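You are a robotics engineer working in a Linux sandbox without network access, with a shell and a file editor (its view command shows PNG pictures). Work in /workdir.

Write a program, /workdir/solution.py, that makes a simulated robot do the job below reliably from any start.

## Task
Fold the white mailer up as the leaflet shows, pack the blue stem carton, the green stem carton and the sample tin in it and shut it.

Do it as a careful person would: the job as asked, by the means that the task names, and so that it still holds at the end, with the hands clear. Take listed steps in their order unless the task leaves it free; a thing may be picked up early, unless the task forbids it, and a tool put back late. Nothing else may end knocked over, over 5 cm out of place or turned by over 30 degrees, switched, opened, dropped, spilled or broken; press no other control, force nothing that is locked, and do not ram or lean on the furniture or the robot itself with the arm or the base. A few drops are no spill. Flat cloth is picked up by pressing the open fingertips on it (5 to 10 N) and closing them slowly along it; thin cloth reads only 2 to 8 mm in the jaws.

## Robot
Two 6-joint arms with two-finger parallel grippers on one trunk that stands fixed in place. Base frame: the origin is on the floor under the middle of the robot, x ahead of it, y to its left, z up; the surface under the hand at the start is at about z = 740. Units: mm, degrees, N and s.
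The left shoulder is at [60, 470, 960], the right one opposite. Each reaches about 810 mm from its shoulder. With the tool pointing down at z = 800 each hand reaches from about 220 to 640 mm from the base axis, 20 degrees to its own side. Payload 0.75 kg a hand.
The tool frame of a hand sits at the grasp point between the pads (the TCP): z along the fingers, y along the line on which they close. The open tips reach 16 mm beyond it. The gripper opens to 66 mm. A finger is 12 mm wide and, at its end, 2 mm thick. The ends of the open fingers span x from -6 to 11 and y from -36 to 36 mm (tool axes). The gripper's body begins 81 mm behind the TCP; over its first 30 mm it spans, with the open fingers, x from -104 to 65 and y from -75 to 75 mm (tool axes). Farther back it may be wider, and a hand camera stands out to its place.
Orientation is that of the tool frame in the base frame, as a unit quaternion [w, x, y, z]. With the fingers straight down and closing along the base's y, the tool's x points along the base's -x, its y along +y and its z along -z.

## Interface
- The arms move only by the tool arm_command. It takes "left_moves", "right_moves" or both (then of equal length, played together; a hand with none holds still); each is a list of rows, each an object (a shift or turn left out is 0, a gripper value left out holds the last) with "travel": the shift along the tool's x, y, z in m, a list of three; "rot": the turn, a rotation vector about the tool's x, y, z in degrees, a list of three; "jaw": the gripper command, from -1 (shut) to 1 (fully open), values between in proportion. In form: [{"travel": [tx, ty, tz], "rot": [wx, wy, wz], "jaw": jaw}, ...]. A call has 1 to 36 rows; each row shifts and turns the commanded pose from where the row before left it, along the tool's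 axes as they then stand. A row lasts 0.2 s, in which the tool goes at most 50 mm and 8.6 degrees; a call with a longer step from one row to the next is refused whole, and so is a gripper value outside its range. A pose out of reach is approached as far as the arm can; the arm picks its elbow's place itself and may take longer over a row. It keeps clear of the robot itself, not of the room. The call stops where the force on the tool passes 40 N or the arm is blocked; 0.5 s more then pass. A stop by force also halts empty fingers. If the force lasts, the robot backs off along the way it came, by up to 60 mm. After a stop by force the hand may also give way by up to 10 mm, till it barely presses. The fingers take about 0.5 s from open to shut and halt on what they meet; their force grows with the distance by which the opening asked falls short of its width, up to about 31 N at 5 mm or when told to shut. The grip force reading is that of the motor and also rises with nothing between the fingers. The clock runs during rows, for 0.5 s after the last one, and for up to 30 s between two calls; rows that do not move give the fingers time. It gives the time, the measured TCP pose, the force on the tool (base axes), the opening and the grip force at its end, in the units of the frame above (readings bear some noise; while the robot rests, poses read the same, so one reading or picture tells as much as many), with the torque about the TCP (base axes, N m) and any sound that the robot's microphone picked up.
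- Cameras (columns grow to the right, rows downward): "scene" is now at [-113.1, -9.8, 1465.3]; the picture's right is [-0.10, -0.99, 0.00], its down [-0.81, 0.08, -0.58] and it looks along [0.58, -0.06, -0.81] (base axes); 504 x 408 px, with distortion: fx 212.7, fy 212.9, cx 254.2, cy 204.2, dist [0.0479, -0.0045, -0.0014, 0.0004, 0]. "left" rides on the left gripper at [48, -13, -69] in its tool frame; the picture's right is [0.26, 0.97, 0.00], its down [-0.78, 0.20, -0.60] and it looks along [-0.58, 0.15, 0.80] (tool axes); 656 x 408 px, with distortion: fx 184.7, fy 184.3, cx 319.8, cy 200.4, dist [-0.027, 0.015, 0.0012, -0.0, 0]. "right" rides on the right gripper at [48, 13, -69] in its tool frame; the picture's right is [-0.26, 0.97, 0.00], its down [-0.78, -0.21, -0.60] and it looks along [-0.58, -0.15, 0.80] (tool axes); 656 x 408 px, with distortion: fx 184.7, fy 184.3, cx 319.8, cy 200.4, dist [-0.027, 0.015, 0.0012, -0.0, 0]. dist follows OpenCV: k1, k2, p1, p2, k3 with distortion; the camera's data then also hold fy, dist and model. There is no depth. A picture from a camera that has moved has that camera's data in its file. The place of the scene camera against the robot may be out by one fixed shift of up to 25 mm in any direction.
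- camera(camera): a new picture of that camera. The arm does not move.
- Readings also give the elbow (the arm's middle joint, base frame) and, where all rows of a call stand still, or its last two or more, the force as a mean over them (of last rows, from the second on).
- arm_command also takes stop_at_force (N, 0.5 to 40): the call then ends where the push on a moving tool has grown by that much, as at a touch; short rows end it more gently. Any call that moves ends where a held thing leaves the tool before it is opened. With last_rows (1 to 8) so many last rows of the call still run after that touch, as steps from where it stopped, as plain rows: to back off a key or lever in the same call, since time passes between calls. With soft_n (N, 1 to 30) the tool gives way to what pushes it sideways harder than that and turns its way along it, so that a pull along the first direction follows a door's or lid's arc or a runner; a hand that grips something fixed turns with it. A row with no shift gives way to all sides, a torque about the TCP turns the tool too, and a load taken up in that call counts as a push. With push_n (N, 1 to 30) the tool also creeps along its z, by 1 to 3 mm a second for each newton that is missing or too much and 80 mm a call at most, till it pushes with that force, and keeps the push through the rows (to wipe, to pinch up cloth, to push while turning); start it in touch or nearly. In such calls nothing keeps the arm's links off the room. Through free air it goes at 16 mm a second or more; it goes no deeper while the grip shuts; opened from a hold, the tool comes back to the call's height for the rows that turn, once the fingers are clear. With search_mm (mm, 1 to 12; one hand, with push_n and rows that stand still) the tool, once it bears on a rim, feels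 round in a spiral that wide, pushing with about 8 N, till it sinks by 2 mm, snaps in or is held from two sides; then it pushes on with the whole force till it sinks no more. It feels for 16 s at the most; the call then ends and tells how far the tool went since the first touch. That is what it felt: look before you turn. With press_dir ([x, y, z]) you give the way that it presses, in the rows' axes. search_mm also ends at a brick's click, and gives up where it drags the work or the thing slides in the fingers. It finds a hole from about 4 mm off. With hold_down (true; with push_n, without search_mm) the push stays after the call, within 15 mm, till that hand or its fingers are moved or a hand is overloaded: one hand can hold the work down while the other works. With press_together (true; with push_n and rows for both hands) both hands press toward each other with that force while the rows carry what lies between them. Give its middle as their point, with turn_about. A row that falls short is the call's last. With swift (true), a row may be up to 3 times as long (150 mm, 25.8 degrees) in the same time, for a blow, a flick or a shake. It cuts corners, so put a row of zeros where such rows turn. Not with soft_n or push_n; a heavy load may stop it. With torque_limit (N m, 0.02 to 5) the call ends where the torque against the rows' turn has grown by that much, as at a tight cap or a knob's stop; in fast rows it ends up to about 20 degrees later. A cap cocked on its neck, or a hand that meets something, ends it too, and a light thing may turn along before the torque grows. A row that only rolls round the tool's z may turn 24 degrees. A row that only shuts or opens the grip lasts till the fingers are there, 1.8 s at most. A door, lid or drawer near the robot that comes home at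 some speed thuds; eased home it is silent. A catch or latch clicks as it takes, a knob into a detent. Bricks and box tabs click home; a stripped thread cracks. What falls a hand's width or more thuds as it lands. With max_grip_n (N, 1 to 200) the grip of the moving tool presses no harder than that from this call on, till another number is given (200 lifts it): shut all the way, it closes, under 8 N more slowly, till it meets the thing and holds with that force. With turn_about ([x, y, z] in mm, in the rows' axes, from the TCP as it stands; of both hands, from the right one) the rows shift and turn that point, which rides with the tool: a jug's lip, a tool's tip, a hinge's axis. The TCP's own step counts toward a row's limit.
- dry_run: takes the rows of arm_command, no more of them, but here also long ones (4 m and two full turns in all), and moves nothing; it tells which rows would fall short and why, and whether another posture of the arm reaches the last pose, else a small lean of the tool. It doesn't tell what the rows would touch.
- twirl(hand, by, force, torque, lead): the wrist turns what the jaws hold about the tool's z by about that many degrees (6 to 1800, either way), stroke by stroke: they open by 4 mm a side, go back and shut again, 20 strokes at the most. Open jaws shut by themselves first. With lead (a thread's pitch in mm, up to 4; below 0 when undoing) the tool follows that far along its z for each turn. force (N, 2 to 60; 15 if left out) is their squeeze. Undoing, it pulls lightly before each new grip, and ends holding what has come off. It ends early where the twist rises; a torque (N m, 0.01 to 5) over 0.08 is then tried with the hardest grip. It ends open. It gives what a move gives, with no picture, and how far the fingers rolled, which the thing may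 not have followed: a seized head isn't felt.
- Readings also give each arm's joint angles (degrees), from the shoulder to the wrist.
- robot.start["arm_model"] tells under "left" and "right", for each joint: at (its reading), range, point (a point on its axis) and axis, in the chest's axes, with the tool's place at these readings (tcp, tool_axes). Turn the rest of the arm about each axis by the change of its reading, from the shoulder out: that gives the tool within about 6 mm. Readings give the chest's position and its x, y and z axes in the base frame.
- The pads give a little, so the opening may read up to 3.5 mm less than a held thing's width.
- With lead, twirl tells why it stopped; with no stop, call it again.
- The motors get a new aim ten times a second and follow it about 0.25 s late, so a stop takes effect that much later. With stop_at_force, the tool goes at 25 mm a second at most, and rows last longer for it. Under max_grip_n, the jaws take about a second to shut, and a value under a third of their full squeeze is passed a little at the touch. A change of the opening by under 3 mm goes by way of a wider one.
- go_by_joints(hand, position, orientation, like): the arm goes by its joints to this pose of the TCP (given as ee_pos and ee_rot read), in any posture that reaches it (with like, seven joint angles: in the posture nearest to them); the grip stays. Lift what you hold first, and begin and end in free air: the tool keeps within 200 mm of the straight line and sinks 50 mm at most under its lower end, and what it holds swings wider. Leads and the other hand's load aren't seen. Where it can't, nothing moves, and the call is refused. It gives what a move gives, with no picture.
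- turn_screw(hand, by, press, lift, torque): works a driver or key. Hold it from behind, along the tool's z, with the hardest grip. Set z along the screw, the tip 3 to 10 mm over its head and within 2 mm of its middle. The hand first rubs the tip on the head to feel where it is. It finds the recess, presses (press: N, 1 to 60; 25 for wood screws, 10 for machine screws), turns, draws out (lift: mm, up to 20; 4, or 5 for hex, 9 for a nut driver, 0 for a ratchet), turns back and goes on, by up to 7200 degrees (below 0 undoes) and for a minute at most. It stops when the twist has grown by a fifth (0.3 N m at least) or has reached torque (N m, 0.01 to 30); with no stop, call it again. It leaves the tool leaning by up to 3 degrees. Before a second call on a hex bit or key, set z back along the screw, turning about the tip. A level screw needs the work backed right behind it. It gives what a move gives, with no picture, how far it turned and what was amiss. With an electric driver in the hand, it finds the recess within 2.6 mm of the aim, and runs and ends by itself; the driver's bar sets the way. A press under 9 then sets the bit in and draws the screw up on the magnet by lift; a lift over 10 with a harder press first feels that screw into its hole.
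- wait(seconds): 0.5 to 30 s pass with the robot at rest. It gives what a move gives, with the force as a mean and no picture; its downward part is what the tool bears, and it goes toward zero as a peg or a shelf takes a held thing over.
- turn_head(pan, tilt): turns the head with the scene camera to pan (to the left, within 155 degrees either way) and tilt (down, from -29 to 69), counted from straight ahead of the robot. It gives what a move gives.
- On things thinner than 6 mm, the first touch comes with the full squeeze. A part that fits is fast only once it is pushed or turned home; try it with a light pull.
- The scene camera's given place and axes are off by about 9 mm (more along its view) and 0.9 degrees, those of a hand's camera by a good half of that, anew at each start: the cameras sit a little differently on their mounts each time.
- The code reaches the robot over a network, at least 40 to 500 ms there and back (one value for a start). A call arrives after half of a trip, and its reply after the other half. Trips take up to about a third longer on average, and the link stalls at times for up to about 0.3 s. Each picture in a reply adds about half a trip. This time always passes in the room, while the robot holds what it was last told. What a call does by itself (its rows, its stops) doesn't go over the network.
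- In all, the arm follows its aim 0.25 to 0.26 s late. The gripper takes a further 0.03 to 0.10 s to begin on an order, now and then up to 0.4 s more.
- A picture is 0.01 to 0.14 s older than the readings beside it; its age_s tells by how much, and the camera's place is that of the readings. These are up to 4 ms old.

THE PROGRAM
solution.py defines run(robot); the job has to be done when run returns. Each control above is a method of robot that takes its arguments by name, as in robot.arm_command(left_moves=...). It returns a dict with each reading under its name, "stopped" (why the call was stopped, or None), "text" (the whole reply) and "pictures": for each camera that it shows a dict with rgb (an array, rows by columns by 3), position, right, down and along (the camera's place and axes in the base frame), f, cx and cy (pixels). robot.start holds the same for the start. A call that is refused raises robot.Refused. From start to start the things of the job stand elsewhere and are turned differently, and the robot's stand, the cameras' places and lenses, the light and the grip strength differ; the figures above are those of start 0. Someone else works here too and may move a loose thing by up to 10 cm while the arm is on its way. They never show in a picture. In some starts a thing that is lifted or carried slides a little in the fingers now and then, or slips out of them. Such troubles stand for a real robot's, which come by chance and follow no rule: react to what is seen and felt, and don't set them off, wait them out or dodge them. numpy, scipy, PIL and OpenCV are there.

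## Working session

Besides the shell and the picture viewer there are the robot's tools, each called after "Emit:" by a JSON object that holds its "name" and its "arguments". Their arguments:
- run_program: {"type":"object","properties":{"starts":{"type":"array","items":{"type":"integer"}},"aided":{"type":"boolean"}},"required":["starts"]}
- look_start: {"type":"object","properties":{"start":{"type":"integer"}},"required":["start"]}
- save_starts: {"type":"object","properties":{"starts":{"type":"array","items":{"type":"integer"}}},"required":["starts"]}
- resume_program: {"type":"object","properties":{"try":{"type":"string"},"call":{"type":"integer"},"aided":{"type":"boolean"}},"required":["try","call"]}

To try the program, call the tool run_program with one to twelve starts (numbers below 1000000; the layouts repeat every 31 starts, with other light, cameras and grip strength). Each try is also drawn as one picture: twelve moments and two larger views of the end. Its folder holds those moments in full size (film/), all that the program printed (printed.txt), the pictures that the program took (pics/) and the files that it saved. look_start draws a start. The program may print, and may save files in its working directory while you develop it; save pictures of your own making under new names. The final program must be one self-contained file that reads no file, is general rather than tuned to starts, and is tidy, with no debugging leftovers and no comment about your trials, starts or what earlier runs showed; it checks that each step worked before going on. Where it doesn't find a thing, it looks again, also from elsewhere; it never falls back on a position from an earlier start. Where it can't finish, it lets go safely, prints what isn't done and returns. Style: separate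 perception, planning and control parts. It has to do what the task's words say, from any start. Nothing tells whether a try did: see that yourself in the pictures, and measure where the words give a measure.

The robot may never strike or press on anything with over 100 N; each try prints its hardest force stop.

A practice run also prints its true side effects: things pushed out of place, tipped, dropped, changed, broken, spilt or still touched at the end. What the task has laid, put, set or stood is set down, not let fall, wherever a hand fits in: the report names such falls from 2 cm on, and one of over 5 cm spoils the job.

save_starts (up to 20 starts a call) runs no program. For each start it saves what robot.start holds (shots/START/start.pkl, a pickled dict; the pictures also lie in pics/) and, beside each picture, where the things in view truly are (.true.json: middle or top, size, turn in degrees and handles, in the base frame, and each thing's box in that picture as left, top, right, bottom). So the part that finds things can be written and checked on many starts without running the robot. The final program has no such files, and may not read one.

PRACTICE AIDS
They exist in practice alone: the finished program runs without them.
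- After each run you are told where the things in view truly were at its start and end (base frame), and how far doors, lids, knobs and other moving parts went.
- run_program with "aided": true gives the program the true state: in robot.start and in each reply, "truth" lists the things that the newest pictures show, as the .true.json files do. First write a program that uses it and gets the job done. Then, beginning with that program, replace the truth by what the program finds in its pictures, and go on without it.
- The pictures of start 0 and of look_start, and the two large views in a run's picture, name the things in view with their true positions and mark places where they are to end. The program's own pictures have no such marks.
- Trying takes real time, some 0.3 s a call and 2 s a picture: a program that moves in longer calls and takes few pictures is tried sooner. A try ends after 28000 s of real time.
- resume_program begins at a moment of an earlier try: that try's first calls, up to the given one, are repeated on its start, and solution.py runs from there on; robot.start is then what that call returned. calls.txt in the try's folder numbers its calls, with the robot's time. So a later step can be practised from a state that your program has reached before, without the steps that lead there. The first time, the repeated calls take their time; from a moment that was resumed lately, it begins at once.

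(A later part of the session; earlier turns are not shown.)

```bash
cd /workdir && cat src/70_job.py
```

```text
# ======================================================================
# The job: its steps
# ======================================================================


class Job:
    """The steps of the leaflet; each is repeated until the cameras show that it has worked."""

    def __init__(self, robot):
        self.work = Workplace(robot)
        self.hands = self.work.hands
        self.troubles = StepFailed, robot.Refused
        self.locked = set()
        self.laid_straight = self.lid_pressed = False

    @property
    def mailer(self):
        return self.work.mailer

    def steps(self):
        """What each step is for, the test of it, and the action with its arguments."""
        def folded(name, angle):
            return lambda: self.mailer[name] >= angle

        def packed(thing):
            return lambda: thing.place is not None and lies_clear_inside(self.mailer, thing)

        work = self.work
        yield "find the mailer", lambda: work.calibrated, work.calibrate
        for thing in work.things:
            yield f"put the {thing.name} aside", functools.partial(self.is_aside, thing), self.put_aside, thing
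        yield "lay the blank straight", lambda: self.laid_straight, self.lay_straight
        for wall in ("back", "front"):
            yield f"raise the {wall} wall", folded(wall, 37), self.raise_wall, wall
        for wall in ("back", "front"):
            yield f"stand the {wall} wall up", folded(wall, 84), self.crease_wall, wall
        for side in ("right", "left"):
            for wall in ("back", "front"):
                yield f"fold the {side} {wall} ear in", folded(f"{side} {wall} ear", 72), self.fold_ear, side, wall
            yield f"lock the {side} side wall", functools.partial(self.locked.__contains__, side), self.close_side, side
        yield "bend the lid back", lambda: self.mailer["lid"] < -37, self.bend_lid_back
        first, second, tin = work.things
        yield f"pack the {first.name}", packed(first), self.pack, first
        yield f"push the {first.name} to the back", functools.partial(self.is_at_back, first), self.push_to_back, first
        for thing in (second, tin):
            yield f"pack the {thing.name}", packed(thing), self.pack, thing
        yield "crease the tuck flap", lambda: self.mailer["tuck"] > 58 and self.mailer["lid"] > -12, self.crease_tuck
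        for side in HANDS:
            yield f"fold the {side} wing in", folded(f"{side} wing", 85), self.fold_wing, side
        yield "lower the lid", folded("lid", 40), self.lower_lid
        yield "tuck the flap in", folded("lid", 70), self.tuck_flap_in
        yield "press the lid home", self.is_shut, self.press_lid

    def do(self, what, is_done, action, *arguments):
        leeway = WORKABLE
        for _ in range(ATTEMPTS):
            if is_done():
                return
            try:
                self.keep_home(leeway)
                action(*arguments)
            except self.troubles as trouble:
                print(f"Trouble while trying to {what}: {trouble}")
                self.recover()
                leeway = NEAR
        if not is_done():
            raise StepFailed(f"{ATTEMPTS} attempts were not enough")

    def free_hands(self):
        """Let go of everything and take the hands away."""
        for hand in sorted(HANDS, key=lambda hand: self.work.holds[hand] is not None):
            with contextlib.suppress(*self.troubles):
                self.work.let_go(hand)
                arm = self.hands[hand]
                if distance(arm.goal_pose, parking_pose(hand)) > 20:
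                    self.hands.grip(hand, arm.opening + 10, max_grip_n=200)
                    self.work.back_off(hand, 70)
            with contextlib.suppress(*self.troubles):
                if self.mailer is not None:
                    self.work.park(hand)

    def recover(self):
        """After a mishap: take the hands away and look at the whole mailer afresh."""
        self.free_hands()
        if self.work.calibrated:
            with contextlib.suppress(*self.troubles):
                self.work.look("scene")
                for hand in HANDS:
                    self.work.approach(hand, shifted(viewpoint(self.mailer, hand), 30 * UP), FULL_OPENING)
                loose = [name for name in self.work.look(*HANDS, "scene").doubts() if not self.is_fixed(name)]
                if loose:
                    self.work.look(*HANDS, "scene", expect={name: (-55, self.mailer[name], 105) for name in loose})

    def is_fixed(self, crease):
        if crease in WAY:
            return bool(self.locked)
        return crease.split()[0] in self.locked and "wing" not in crease

    # ---- making room

    def is_aside(self, thing):
        return thing.place is not None and not is_in_the_way(self.mailer, thing.block())

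    def put_aside(self, thing):
        work = self.work
        if thing.place is None:
            work.search(thing)
        if not self.is_aside(thing):
            hand = work.pick_up(thing)
            place = waiting_place(self.mailer, thing, work.blocks(thing))
            work.carry(hand, thing, lambda: place, thing.width + 20)

    def is_home(self, leeway):
        shift, twist = leeway
        return distance(self.mailer.frame, Mailer(HOME).frame) < shift and abs(self.mailer["yaw"] - HOME["yaw"]) < twist

    def slide_home(self, leeway):
        """Draw the mailer over the table under the fingertips of both hands."""
        def plan():
            return {hand: sliding_pose(self.mailer, hand, hands[hand].model.shoulder) for hand in HANDS}

        work, hands = self.work, self.hands
        for _ in range(4):
            far = {hand: (shifted(spot, 45 * UP), opening) for hand, (spot, opening) in plan().items()
                   if distance(hands[hand].goal_pose, shifted(spot, 45 * UP)) > 35}
            for hand in sorted(far, key=lambda hand: work.holds[hand] is None):
                work.approach(hand, *far[hand])
            if far:
                work.look(*HANDS, "scene")
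            spots = {hand: spot for hand, (spot, _) in plan().items()}
            motion = next_slide(self.mailer, work.blocks()).frame @ inverse(self.mailer.frame)
            hands.follow({hand: [shifted(spots[hand], 7 * UP)] for hand in HANDS})
            for hand in self.locked:
                hands.settle(hand, 1.5, 2)
            hands.follow({hand: [spots[hand]] for hand in HANDS}, pace=3, push=-9 * UP)
            hands.follow({hand: [motion @ spots[hand]] for hand in HANDS}, pace=6, push=-9 * UP)
            hands.follow({hand: [shifted(motion @ spots[hand], height * UP) for height in (15, 45)] for hand in HANDS})
            work.look(*HANDS, "scene")
            if self.is_home(leeway):
                return

    def lay_straight(self):
        self.slide_home(EXACT)
        self.laid_straight = self.is_home(EXACT)

    def keep_home(self, leeway):
        """Bring a mailer that has strayed back to where both hands reach all of it."""
        if self.laid_straight and not self.is_home(leeway) and not any(10 < self.mailer[f"{side} outer"] < 80 for side in HANDS):
            self.slide_home(NEAR)

    # ---- front and back walls

    def raise_wall(self, wall):
        """Curl a wall's ear up, slide a finger under it to the wall, and lift the wall."""
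        work, hands, ear, way = self.work, self.hands, f"right {wall} ear", WAY[wall]
        work.hold_down("left", *{"back": ((5, 5), (27, -55, 125)), "front": ((10, 6), (37, 0, 180))}[wall], force=15.5)
        work.brace("left")
        for _ in range(4):
            if self.mailer[ear] < 6.5 and self.mailer[wall] < 10:
                work.lift_edge("right", ear, (135.1, way * 75), *((44, 11) if self.mailer[ear] < 2.5 else (34, 6)))
                work.withdraw("right", 70)
                work.look("right", expect={ear: (-1, 8, 30)})
        if self.mailer[ear] < 6.5 and self.mailer[wall] < 10:
            return
        mailer, y, inward = self.mailer, WEDGE_Y[wall], -self.mailer.frame[:3, 0]
        work.approach("right", wedging(mailer, 145, way * 88, 40), FULL_OPENING)
        hands.move("right", wedging(mailer, 142, way * 88, 8))
        hands.move("right", wedging(mailer, 141, way * 88, 1.5), pace=3)
        hands.settle("right", 1.5)
        hands.move("right", wedging(mailer, 122, way * 90, 2), pace=4)
        if (hands["right"].goal_pose - hands["right"].pose)[:3, 3] @ inward < 8:
            hands.move("right", wedging(mailer, 100, y, 2.5), wedging(mailer, 80, y, 2.5), wedging(mailer, 73, y, 3),
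                       pace=4, push=[0 * UP, 0 * UP, 2 * UP + 4 * inward])
            x = np.clip((inverse(mailer.frame) @ hands["right"].pose)[0, 3] + 14, 72, 78)
            angles = angles_between(15, 100)
            pushes = [folding_force(mailer.changed({wall: angle}), wall, wall, (x, y)) + (x - 72) * inward for angle in angles]
            hands.move("right", *[prying(mailer, wall, angle, x) for angle in angles], pace=3, push=pushes)
            hands.rest(SETTING_TIME)
            hands.move("right", *[prying(mailer, wall, angle, 72) for angle in angles_between(100, 45)], pace=6)
        work.back_off("right", 90)
        work.inspect("right", {wall: (-1, 50, 75), ear: (-1, 16, 35)})

    def crease_wall(self, wall):
        """Lay a wall nearly flat on the floor, so that it springs back to upright."""
        work, hands = self.work, self.hands
        work.hold_down("left", (145, 0), (40, 0, 180), height=60)
        stroke = wall_stroke(self.mailer, wall)
        if wall == "back":
            path, pushes = laying_back_wall(self.mailer)
            work.approach("right", shifted(path[0], 60 * self.mailer.frame[:3, 0] + 30 * UP), 0)
            hands.move("right", path[0])
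            hands.move("right", *path, pace=7, push=pushes)
            self.flatten(stroke)
            hands.move("right", *path[::-1][:6], pace=15)
            work.back_off("right", 60)
        else:
            start = stroke.pose(self.mailer[wall] - 8)
            work.approach("right", shifted(start, 100 * UP), 0)
            hands.move("right", start)
            work.push_round(stroke, self.mailer[wall], 140, pace=3)
            work.ease_off(stroke, self.flatten(stroke), 80)
            work.withdraw("right", 110)
        other = "front" if wall == "back" else "back"
        expect = {wall: (30, 91, 110), other: (30, self.mailer[other], 105)}
        expect.update({f"{side} {wall} ear": (-55, -20, 25) for side in HANDS})
        work.mailer = self.mailer.changed({name: likely for name, (_, likely, _) in expect.items()})
        work.approach("right", viewpoint(self.mailer, "right"), FULL_OPENING)
        work.look(*HANDS, "scene", expect=expect)

    def flatten(self, stroke):
        """Press a wall down step by step, as its crease gives way; tell the angle last aimed at."""
        arm = self.hands[stroke.hand]
        for angle in (145, 148, 150, 152, 153, 154, 156, 158, 160):
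            self.hands.move(stroke.hand, stroke.pose(angle), pace=1, push=-12 * UP)
            if wall_angle(self.mailer, stroke.name, arm.pose) > 150:
                break
        self.hands.rest(SETTING_TIME)
        return angle

    # ---- ears and side walls

    def hold_for_side(self, side):
        if OTHER[side] in self.locked:
            self.work.hold_by_side(OTHER[side])
        else:
            self.work.hold_down(OTHER[side], (52, -12), (26, -15, 90), 30, 170)

    def loose_walls(self):
        return {} if self.locked else {wall: (55, self.mailer[wall], 105) for wall in WAY}

    def fold_ear(self, side, wall):
        work, name = self.work, f"{side} {wall} ear"
        if work.holds[side] is not None:
            work.approach(side, viewpoint(self.mailer, side), FULL_OPENING)
            work.look(side, "scene", expect={f"{side} {each} ear": (-55, self.mailer[f"{side} {each} ear"], 30) for each in WAY})
        self.hold_for_side(side)
        farthest = {"back": 141, "front": 150}[wall] + 5 * (self.mailer[name] > 40)
        work.crease(ear_stroke(self.mailer, side, wall), 14, farthest, 65)
        work.inspect(side, {name: (-45, 87, 115), **self.loose_walls()})

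    def right_walls(self, side):
        """Push the front and back walls upright where they lean outward."""
        work, mailer = self.work, self.mailer
        leaning_walls = [wall for wall in ("back", "front") if mailer[wall] < 86]
        for wall in leaning_walls:
            start = righting(mailer, side, wall, mailer[wall], 8)
            work.approach(side, backed(start, 60), 0)
            self.hands.move(side, start)
            self.hands.move(side, *[righting(mailer, side, wall, angle) for angle in angles_between(mailer[wall], 97)], pace=6)
            self.hands.rest(1)
            self.hands.move(side, righting(mailer, side, wall, 80, 8), backed(start, 60), pace=8)
            work.mailer = self.mailer.changed({wall: 89})
        if leaning_walls:
            work.approach(side, viewpoint(self.mailer, side), FULL_OPENING)
            work.look(side, "scene", expect={wall: (60, self.mailer[wall], 105) for wall in WAY})

    def close_side(self, side):
        """Lift a side, roll its inner wall over the ears and rock it until its tabs click home."""
        work, outer = self.work, f"{side} outer"
        self.hold_for_side(side)
        self.right_walls(side)
        work.brace(OTHER[side])
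        for _ in range(3):
            if self.mailer[outer] < 28:
                work.lift_edge(side, outer, (SIDE[side] * 220, 0), 80, 8)
                self.hands.move(side, shifted(self.hands[side].goal_pose, 20 * UP + 70 * SIDE[side] * self.mailer.frame[:3, 0]))
                work.inspect(side, {outer: (-1, 33, 65)})
        if self.mailer[outer] >= 28:
            self.roll_side(side)
            self.lock_side(side)

    def roll_side(self, side):
        work, hands, mailer = self.work, self.hands, self.mailer
        outer, hem = mailer[f"{side} outer"], mailer[f"{side} top"] + mailer[f"{side} inner"]
        if hem < 70:
            start = hooking_side(mailer, side, outer, 12)
            path = [hooking_side(mailer, side, angle, 1) for angle in angles_between(outer, 75, 12)]
        else:
            start = shifted(rolling(mailer, side, outer - 8, hem)[0], 3 * UP)
            path = [rolling(mailer, side, angle, hem)[0] for angle in angles_between(outer, 80, 12)]
        work.approach(side, shifted(start, 70 * UP), FULL_OPENING)
        hands.move(side, start)
        hands.move(side, *path, rolling(mailer, side, 90, hem + 10)[0], pace=5)
        hems = [angle for angle in range(30, 131, 20) if angle > hem + 10] + [150]
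        poses, openings = zip(*[rolling(mailer, side, 90, angle) for angle in hems])
        hands.move(side, *poses, pace=3, opening=openings, push=[rolling_force(mailer, side, angle) for angle in hems])

    def lock_side(self, side):
        work, hands, clicks = self.work, self.hands, self.hands.clicks
        hands.move(side, clamping_side(self.mailer, side, 76, 6), pace=3, opening=[30])
        hands.move(side, clamping_side(self.mailer, side, 85, 3), pace=1.5, opening=[0])
        hands.grip(side, 0)
        for tilt in (-5, 3, -5, 3, -6, 5, -7, 6):
            if hands.clicks < clicks + 2:
                hands.move(side, clamping_side(self.mailer, side, 85, tilt))
        hands.move(side, clamping_side(self.mailer, side, 85, 0))
        hands.close_gently(side, 30)
        work.withdraw(side, 110)
        outer, top, inner = (90, 81, 98) if hands.clicks > clicks else (58, 52, 52)
        work.mailer = self.mailer.changed({f"{side} top": top, f"{side} back ear": 90, f"{side} front ear": 90})
        work.inspect(side, {f"{side} outer": (30, outer, 95), f"{side} inner": (0, inner, 105)})
        if self.mailer[f"{side} outer"] > 84 and self.mailer[f"{side} top"] + self.mailer[f"{side} inner"] > 170:
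            self.locked.add(side)

    # ---- packing

    def bend_lid_back(self):
        """The upright lid would stand in the way of a hand that reaches to the floor."""
        self.work.hold_by_side("right")
        self.work.crease(lid_back_stroke(self.mailer, "left"), 8, -76, -32)
        self.work.inspect("left", {"lid": (-70, -46, 10)})

    def pack(self, thing):
        """The cartons go side by side on the floor, and the tin goes on top of them."""
        work = self.work
        if thing.place is None:
            work.search(thing)
        work.park(OTHER[work.nearest_hand(thing.place[:3, 3])])
        hand = work.pick_up(thing)
        work.look("scene")
        first, second, _ = work.things
        if thing.colour is None:
            x, y, _ = apply(inverse(self.mailer.frame), (first.place + second.place)[:3, 3] / 2)
            spot = np.clip(x, -20, 20), np.clip(y, 0, 8), HALF_THICK + first.height
        else:
            spot = 0, 2 if thing is first else -8, HALF_THICK
        work.carry(hand, thing, lambda: self.mailer.frame @ pose(spot), thing.width + 5)
        work.look(hand, "scene")

    def is_at_back(self, carton):
        return apply(inverse(self.mailer.frame), carton.block())[:, 1].mean() > FLOOR_Y - carton.width / 2 - 8

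    def push_to_back(self, carton):
        def at(y, z):
            return nudging(self.mailer, "left", (x, y, z))

        work, hands = self.work, self.hands
        corners = apply(inverse(self.mailer.frame), carton.block())
        x, near, far = corners[:, 0].mean(), max(corners[:, 1].min() - 8, -24), FLOOR_Y - carton.width - 5
        work.approach("left", at(near, 90), 0)
        hands.move("left", at(near, 30))
        hands.settle("left", 1.5)
        hands.move("left", at(near, 10), at(far, 10), pace=4)
        hands.settle("left", 1.5, 1)
        hands.move("left", at(far - 6, 12), at(0, 100), pace=15)
        hands.grip("left", FULL_OPENING)
        work.look("left", "scene")
        work.spot("left", carton, self.mailer.frame[:3, 3], carton.place[2, 3])

    # ---- shutting

    def crease_tuck(self):
        """Pinch the tuck flap from the side, stand the lid up by it and fold it over."""
        work, hands = self.work, self.hands
        work.hold_by_front("right")
        mailer, lid, tuck = self.mailer, self.mailer["lid"], self.mailer["tuck"]
        work.approach("left", pinching_tuck(mailer, "left", lid, tuck, -30), 50)
        hands.move("left", pinching_tuck(mailer, "left", lid, tuck))
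        hands.settle("left")
        hands.close_gently("left", 0)
        states = [(angle, tuck) for angle in angles_between(lid, 4)] + [(4, angle) for angle in angles_between(tuck, 124)]
        hands.move("left", *[pinching_tuck(mailer, "left", *state) for state in states + [(10, 124), (16, 124)]], pace=5)
        hands.rest(SETTING_TIME)
        states = [(8, 124)] + [(1, angle) for angle in angles_between(124, 74)]
        hands.move("left", *[pinching_tuck(mailer, "left", *state) for state in states], pace=6)
        hands.close_gently("left", 36)
        work.back_off("left", 80)
        work.inspect("left", {"tuck": (-5, 72, 105), "lid": (-50, 0, 25)})

    def fold_wing(self, side):
        work, name = self.work, f"{side} wing"
        work.approach(side, viewpoint(self.mailer, side), FULL_OPENING)
        work.look(side, "scene", expect={name: (-25, self.mailer[name], self.mailer[name] + 25)})
        work.hold_by_front(OTHER[side])
        work.crease(wing_stroke(self.mailer, side), 16, 148 + 2 * (self.mailer[name] > 40), 60)
        work.inspect(side, {name: (-5, 88, 115), "lid": (-25, self.mailer["lid"], 25)})

    def lower_lid(self):
        self.work.hold_by_side("left", BESIDE_LID)
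        self.work.crease(lid_down_stroke(self.mailer, "right"), 6, 78, 35)
        self.work.inspect("right", {"lid": (-15, 46, 70)})

    def tuck_flap_in(self):
        """Bend the tuck flap under the lid with one finger while the other presses the lid down."""
        work, hands = self.work, self.hands
        work.hold_by_side("left", BESIDE_LID)
        mailer = self.mailer
        start = straddling(mailer, "right", mailer["lid"], mailer["tuck"], 34, 12)[0]
        work.approach("right", backed(start, 70), FULL_OPENING)
        hands.move("right", backed(start, 3))
        hands.settle("right")
        poses, openings, pushes = zip(*[straddling(mailer, "right", *state) for state in TUCKING])
        hands.move("right", *poses, pace=2.5, push=pushes, opening=openings)
        hands.move("right", *[pressing_lid(mailer, "right", angle) for angle in (72, 80, 86, 89)],
                   pace=2.5, push=np.outer((4, 5, 6, 7), -UP), opening=[LID_PRESS_OPENING] * 4)
        work.withdraw("right", 150)
        work.approach("right", viewpoint(self.mailer, "right"), FULL_OPENING)
        work.look("right", "scene", expect={"lid": (30, 85, 96), "tuck": (60, 92, 110)})

    def is_shut(self):
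        return self.lid_pressed and self.mailer["back"] + self.mailer["lid"] > 177

    def press_lid(self):
        """Hold the lid down till its crease has taken, and draw it forward so that the flap wedges."""
        work, hands = self.work, self.hands
        work.hold_by_side("left", BESIDE_LID)
        mailer = self.mailer.changed({"back": 90})
        angles = angles_between(min(self.mailer["back"] + self.mailer["lid"] - 96, 80), 90)
        work.approach("right", shifted(pressing_lid(mailer, "right", angles[0]), 40 * UP), LID_PRESS_OPENING)
        hands.move("right", pressing_lid(mailer, "right", angles[0]))
        hands.move("right", *[pressing_lid(mailer, "right", angle) for angle in angles],
                   pace=2.5, push=np.linspace(0 * UP, -10 * UP, len(angles)))
        hands.lean_on("right", -12 * UP - 6 * mailer.frame[:3, 1])
        hands.rest(25)
        hands.lean_on("right", -3 * UP - 2 * mailer.frame[:3, 1])
        work.withdraw("right", 120)
        self.lid_pressed = True
        for hand in ("right", "left"):
            work.approach(hand, viewpoint(self.mailer, hand), FULL_OPENING)
        work.mailer = self.mailer.changed({"back": 90})
        work.look(*HANDS, "scene", expect={"lid": (30, 90, 96), "tuck": (60, 89, 110)})


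def run(robot):
    job = Job(robot)
    steps = list(job.steps())
    try:
        while steps:
            job.do(*steps[0])
            steps.pop(0)
        print("The mailer is folded, packed and shut.")
    except StepFailed as trouble:
        print(f"Stopped, since {trouble}. Not done: " + "; ".join(step[0] for step in steps) + ".")
    finally:
        job.free_hands()
```

```bash
cd /workdir && cat src/00_head.py src/40_control.py
```

```text
"""Fold the white mailer, pack two stem cartons and a tin in it, and shut it.

The file has five parts: models (the card and the arms), perception, control,
planning, and the job itself.  Lengths are in mm, angles in degrees, forces in N.
"""
import contextlib
import copy
import functools
import re

import cv2
import numpy as np
from scipy.ndimage import gaussian_filter, gaussian_filter1d, map_coordinates, maximum_filter1d
from scipy.optimize import least_squares
from scipy.spatial import ConvexHull
from scipy.spatial.distance import cdist
from scipy.spatial.transform import Rotation

TABLE_Z = 740.0
TABLE_CORNERS = (200.0, -640.0), (720.0, 260.0)
STAND_X, STAND_Z = 200.0, 833.0  # the upper front edge of the robot's own stand
HANDS = ("left", "right")
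OTHER = {"left": "right", "right": "left"}
X_AXIS, Y_AXIS, UP = np.eye(3)
RAD = np.pi / 180
ATTEMPTS = 5


class StepFailed(Exception):
    """A step of the job could not be done."""


def unit(v):
    v = np.asarray(v, float)
    return v / np.maximum(np.linalg.norm(v, axis=-1, keepdims=True), 1e-9)


def dot(a, b):
    return (a * b).sum(-1)


def turn(vector):
    """Rotation matrix of a rotation vector in degrees."""
    return cv2.Rodrigues(np.asarray(vector, float) * RAD)[0]


def turn_vector(matrix):
    return Rotation.from_matrix(matrix).as_rotvec() / RAD


def pose(position=(0, 0, 0), rotation=np.eye(3)):
    result = np.eye(4)
    result[:3, :3], result[:3, 3] = rotation, position
    return result


def inverse(frame):
    return pose(-frame[:3, 3] @ frame[:3, :3], frame[:3, :3].T)


def apply(frame, points):
    return np.asarray(points, float) @ frame[:3, :3].T + frame[:3, 3]


def nudged(frame, step):
    """The frame shifted by step[:3] and turned in place by step[3:]."""
    return pose(frame[:3, 3] + step[:3], turn(step[3:]) @ frame[:3, :3])


def difference(frame, other):
    """The step that nudges `other` onto `frame`."""
    return np.r_[frame[:3, 3] - other[:3, 3], turn_vector(frame[:3, :3] @ other[:3, :3].T)]


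def shifted(frame, shift):
    return pose(frame[:3, 3] + shift, frame[:3, :3])


def backed(frame, length):
    return shifted(frame, -length * frame[:3, 2])


def distance(frame, other):
    return np.linalg.norm((frame - other)[:3, 3])


def heading(angle):
    return np.array([np.cos(angle * RAD), np.sin(angle * RAD), 0.0])


def bearing(vector):
    return np.arctan2(vector[1], vector[0]) / RAD


def blend(table, key):
    """A table's value at a key, interpolated between its entries."""
    keys = sorted(table)
    return np.apply_along_axis(lambda values: np.interp(key, keys, values), 0, [table[each] for each in keys])[()]


def wrapped(angle, period=360.0):
    return (angle + period / 2) % period - period / 2


def cuboid(xs, ys, zs):
    return np.array([(x, y, z) for x in xs for y in ys for z in zs], float)


def filled(block, count):
    """Points on the lines between all corners of a block."""
    share = np.linspace(0, 1, count)[:, None, None, None]
    return np.unique((share * block[:, None] + (1 - share) * block[None]).reshape(-1, 3).round(3), axis=0)
# ======================================================================
# Control: soft arms that follow paths of the true fingertips
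# ======================================================================

JOINT_STIFFNESS = np.array([4.0, 4.6, 4.0, 0.8, 1.5, 0.5])  # N m per degree
FINEST_STEP = np.array([0.06, 0.1, 0.15, 0.3, 0.25, 0.5])  # degrees
TRIM_RANGE = np.array([10.0, 20.0, 5.0, 2.0, 2.0, 2.0])  # degrees of travel over which a trim fades
FINEST_JAW_STEP = 3.2
ROWS_PER_CALL = 36
FAST, STEADY, SLOW = 36.0, 12.0, 5.0  # mm per row


def reported_tool(reply, hand):
    w, x, y, z = reply[f"{hand}_ee_rot"]
    return pose(reply[f"{hand}_ee_pos"], Rotation.from_quat((x, y, z, w)).as_matrix())


def jaw_command(opening):
    return float(np.clip(2 * opening / FULL_OPENING - 1, -1, 1))


class Arm:
    """One arm's readings and commands; it aims ahead of the sag and friction of its joints."""

    def __init__(self, hand, start):
        self.name = hand
        shoulder = np.add(start["chest position"], start["arm_model"][hand]["point"][1])
        mount = inverse(reported_tool(start, hand) @ TOOL_TO_TIP) @ reported_camera(start["pictures"][hand])
        self.model = ArmModel(shoulder, mount)
        self.mirror = np.sign(start["arm_model"][hand]["axis"][0][2])
        # How far each joint rests beyond its aim after it went down (first row) or up.
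        self.lag_table = np.array([(0.18, 0.0, 0.55, 0.4, 0.45, 0.3), (-0.18, 0.5, -0.3, -0.2, -0.15, -0.3)])
        self.lag_samples = []
        self.in_step = True  # whether the robot's commanded pose is known to be the aim
        self.read(start)
        self.restart()

    def read(self, reply):
        waist, shoulder, _, elbow, roll, pitch, twist = reply[f"{self.name}_joint angles"]
        joints = np.array([waist * self.mirror, shoulder, elbow - 90, roll * self.mirror, pitch, twist * self.mirror])
        hand, jacobian = self.model.jacobian(joints, 0 * self.model.errors)
        miss = difference(reported_tool(reply, self.name) @ TOOL_TO_TIP, hand)
        self.joints = joints + np.linalg.solve(jacobian.T @ jacobian + 4 * np.eye(6), jacobian.T @ miss)
        self.opening = reply[f"{self.name}_grip_width"]

    def restart(self):
        self.aim, self.goal = self.joints.copy(), self.joints.copy()
        self.way, self.push, self.trim = np.zeros(6), np.zeros(3), np.zeros((2, 6))

    @property
    def pose(self):
        return self.model.hand(self.joints)

    @property
    def goal_pose(self):
        return self.model.hand(self.goal)

    def lifting_lag(self, joints):
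        return np.array([0, 0.25 * self.model.weight_torques(joints)[1], 0, 0, 0, 0])

    def learn_lag(self):
        """Refine the lag table after a move through free air."""
        lag = self.joints - self.aim - self.lifting_lag(self.joints) * (self.way < 0)
        self.lag_samples = self.lag_samples or [self.lag_table.copy()] * 2
        self.lag_samples.append(np.where([self.way < -0.99, self.way > 0.99], lag, np.nan))
        middle = np.nanmedian(self.lag_samples, 0)
        self.lag_table = np.nanmean(np.clip(self.lag_samples, middle - 0.5, middle + 0.5), 0)

    def correction(self):
        """The command row that takes out what the last move through free air has missed."""
        wanted = self.goal
        jacobian = self.model.jacobian(wanted)[1] * np.repeat((1.0, 0.5), 3)[:, None]
        miss = np.linalg.solve(jacobian.T @ jacobian + 2 * np.eye(6), jacobian.T @ jacobian @ (self.joints - wanted))
        self.trim += np.where([self.way < -0.99, self.way > 0.99], miss, 0)
        self.goal = np.where(np.abs(miss) > FINEST_STEP, wanted + miss, wanted)
        return self.row_to(self.aim_for(wanted, self.push))

    def aim_for(self, joints, push):
        """The aim that brings the arm to these joints while it pushes with a force."""
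        self.way = np.clip(self.way + (joints - self.goal) / 0.08, -1, 1)
        self.trim *= np.exp(-np.abs(joints - self.goal) / TRIM_RANGE)
        down, up = self.lag_table + self.trim + (self.lifting_lag(joints), np.zeros(6))
        lag = (up + down) / 2 + self.way * (up - down) / 2
        torques = self.model.jacobian(joints)[1][:3].T @ push / RAD / 1000
        self.goal, self.push = joints, push
        return np.clip(joints - lag + torques / JOINT_STIFFNESS, *JOINT_RANGE.T)

    def rows_needed(self, aim):
        step = difference(self.model.tool_as_read(aim), self.model.tool_as_read(self.aim))
        return int(max(np.linalg.norm(step[:3]) / 46, np.linalg.norm(step[3:]) / 8)) + 1

    def row_to(self, aim):
        """A command row, with the aim that it ends at."""
        step = inverse(self.model.tool_as_read(self.aim)) @ self.model.tool_as_read(aim)
        self.aim = aim
        return {"travel": (step[:3, 3] / 1000).tolist(), "rot": turn_vector(step[:3, :3]).tolist()}, aim

    def still_row(self, **orders):
        return orders, self.aim


class Hands:
    """Moves one hand or both along straight lines between poses."""

    def __init__(self, robot):
        self.robot = robot
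        self.arms = {hand: Arm(hand, robot.start) for hand in HANDS}
        self.clicks = 0

    def __getitem__(self, hand):
        return self.arms[hand]

    def take(self, reply):
        for arm in self.arms.values():
            arm.read(reply)
        self.clicks += "".join(re.findall(r"heard: .*", reply["text"])).count("click")
        return reply

    def send(self, rows, **options):
        """Play rows for one hand or both.

        Card that slides out of the jaws stops the rows, and so may a jolt at a
        hand that only holds the work down; neither is a reason to give up.
        """
        done, count, jolts = 0, len(next(iter(rows.values()))), 0
        while done < count:
            moves = {f"{hand}_moves": [row for row, _ in part[done:done + ROWS_PER_CALL]] for hand, part in rows.items()}
            reply = self.take(self.robot.arm_command(**moves, **options))
            stopped = reply["stopped"]
            if stopped and "held thing" not in stopped:
                jolts += 1
                holders = [arm for hand, arm in self.arms.items() if hand not in rows and f"{hand} hand" in stopped and arm.push.any()]
                if not holders or jolts > 2:
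                    self.stand_still()
                    raise StepFailed("a hand met more force than it may")
                holders[0].aim = holders[0].aim_for(holders[0].goal, 0.8 * holders[0].push)
            row = re.search(r"row (\d+)", stopped or "")
            done = min(count, done + (int(row[1]) if row else ROWS_PER_CALL))
            if stopped or "out of reach" in reply["text"]:
                aims = {hand: self[hand].aim for hand in HANDS if stopped and hand not in rows}
                self.aim_at({**aims, **{hand: part[done - 1][1] for hand, part in rows.items()}})

    def stand_still(self):
        for arm in self.arms.values():
            arm.restart()
            arm.aim = arm.aim_for(arm.joints, np.zeros(3))
        self.aim_at({hand: arm.aim for hand, arm in self.arms.items()})

    def aim_at(self, aims):
        """Absolute commands, which make the commanded poses known again."""
        for _ in range(3):
            if all(self.go_by_joints(self[hand], aim) for hand, aim in aims.items()):
                return
        for hand in aims:
            self[hand].in_step = False

    def go_by_joints(self, arm, aim):
        tool = arm.model.tool_as_read(aim)
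        x, y, z, w = Rotation.from_matrix(tool[:3, :3]).as_quat().tolist()
        waist, shoulder, elbow, roll, pitch, twist = (aim * (arm.mirror, 1, 1, arm.mirror, 1, arm.mirror)).tolist()
        try:
            return not self.take(self.robot.go_by_joints(hand=arm.name, position=tool[:3, 3].tolist(), orientation=[w, x, y, z],
                                                         like=[waist, shoulder, 0, elbow + 90, roll, pitch, twist]))["stopped"]
        except self.robot.Refused:
            arm.in_step = False
            return True

    def play(self, joint_paths, pushes=None, opening=None, **options):
        """Lead the hands through their lists of joints, with one opening or with one for each step."""
        rows = {hand: [] for hand in joint_paths}
        steps = list(zip(*joint_paths.values()))
        openings, ordered = np.broadcast_to(np.array(opening, float), len(steps)), np.inf
        for index, together in enumerate(steps):
            push = np.zeros(3) if pushes is None else pushes[index]
            aims = {hand: self[hand].aim_for(joints, push) for hand, joints in zip(rows, together)}
            count = max(self[hand].rows_needed(aim) for hand, aim in aims.items())
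            for hand, aim in aims.items():
                rows[hand] += map(self[hand].row_to, np.linspace(self[hand].aim, aim, count + 1)[1:])
            if abs(openings[index] - ordered) > FINEST_JAW_STEP:
                ordered = openings[index]
                for hand in rows:
                    rows[hand][-count][0]["jaw"] = jaw_command(ordered)
        self.send(rows, **options)

    def follow(self, paths, pace=STEADY, push=(0, 0, 0), opening=None, **options):
        """Lead the hands through their lists of poses; push and opening are given once or for each pose."""
        joint_paths = {hand: [self[hand].goal] for hand in paths}
        waypoints = list(zip(*paths.values()))
        first = self[next(iter(paths))]
        pushes, arrivals = [first.push], [0]
        for targets, force in zip(waypoints, np.broadcast_to(push, (len(waypoints), 3))):
            starts = [self[hand].model.hand(joint_paths[hand][-1]) for hand in paths]
            steps = [difference(target, start) for target, start in zip(targets, starts)]
            count = int(max(max(np.linalg.norm(step[:3]) / pace, np.linalg.norm(step[3:]) / 4.5) for step in steps)) + 1
            pushes += [pushes[-1] + (force - pushes[-1]) * min(1, index / min(count, 3)) for index in range(1, count + 1)]
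            arrivals.append(arrivals[-1] + count)
            for hand, start, step in zip(paths, starts, steps):
                for index in range(1, count + 1):
                    model = self[hand].model
                    joints = model.within_range(model.solve(nudged(start, step * index / count), joint_paths[hand][-1]))
                    if joints is None:
                        raise StepFailed(f"the {hand} hand cannot reach that far")
                    joint_paths[hand].append(joints)
        if np.ndim(opening):
            opening = np.interp(np.arange(1, len(pushes)), arrivals, np.r_[first.opening, opening])
        self.play({hand: path[1:] for hand, path in joint_paths.items()}, pushes[1:], opening, **options)

    def move(self, hand, *poses, **options):
        self.follow({hand: poses}, **options)

    def swing(self, hand, route, opening=None):
        """Go through free air by way of the given postures."""
        arm = self[hand]
        self.play({hand: arm.model.joint_path(route, 28.0, 5.5)[1:] + [route[-1]] * 2}, opening=opening)
        if arm.in_step:
            arm.learn_lag()
        else:
            arm.in_step = True
            self.aim_at({hand: arm.aim})

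    def settle(self, hand, tolerance=1.0, tries=3):
        """Correct a hand in free air until its fingertips are where they were sent."""
        arm = self[hand]
        for _ in range(tries):
            if np.linalg.norm(difference(arm.pose, arm.goal_pose)[:3]) > tolerance:
                self.send({hand: [arm.correction(), arm.still_row()]})

    def lean_on(self, hand, force):
        """Press with a steady force where the hand stands.  At rest the joints' friction fades."""
        arm = self[hand]
        arm.way, arm.trim = 0 * arm.way, 0 * arm.trim
        self.play({hand: [arm.goal] * 5}, np.linspace(arm.push, force, 4)[[1, 2, 3, 3, 3]])

    def restart_at(self, hand, target):
        arm = self[hand]
        joints = arm.model.posture(target)
        way = np.sign(joints - arm.joints)
        self.aim_at({hand: joints})
        arm.restart()
        arm.aim, arm.way = joints, way

    def rest(self, seconds=0.5):
        self.take(self.robot.wait(seconds=seconds))

    def grip(self, hand, opening, **options):
        self.send({hand: [self[hand].still_row(jaw=jaw_command(opening)), self[hand].still_row()]}, **options)

    def close_gently(self, hand, opening):
        openings = np.linspace(self[hand].opening, opening, max(2, int(abs(self[hand].opening - opening) / 3.5) + 1))
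        self.send({hand: [self[hand].still_row(jaw=jaw_command(value), travel=[0, 0, 1e-6]) for value in openings[1:]]})
```

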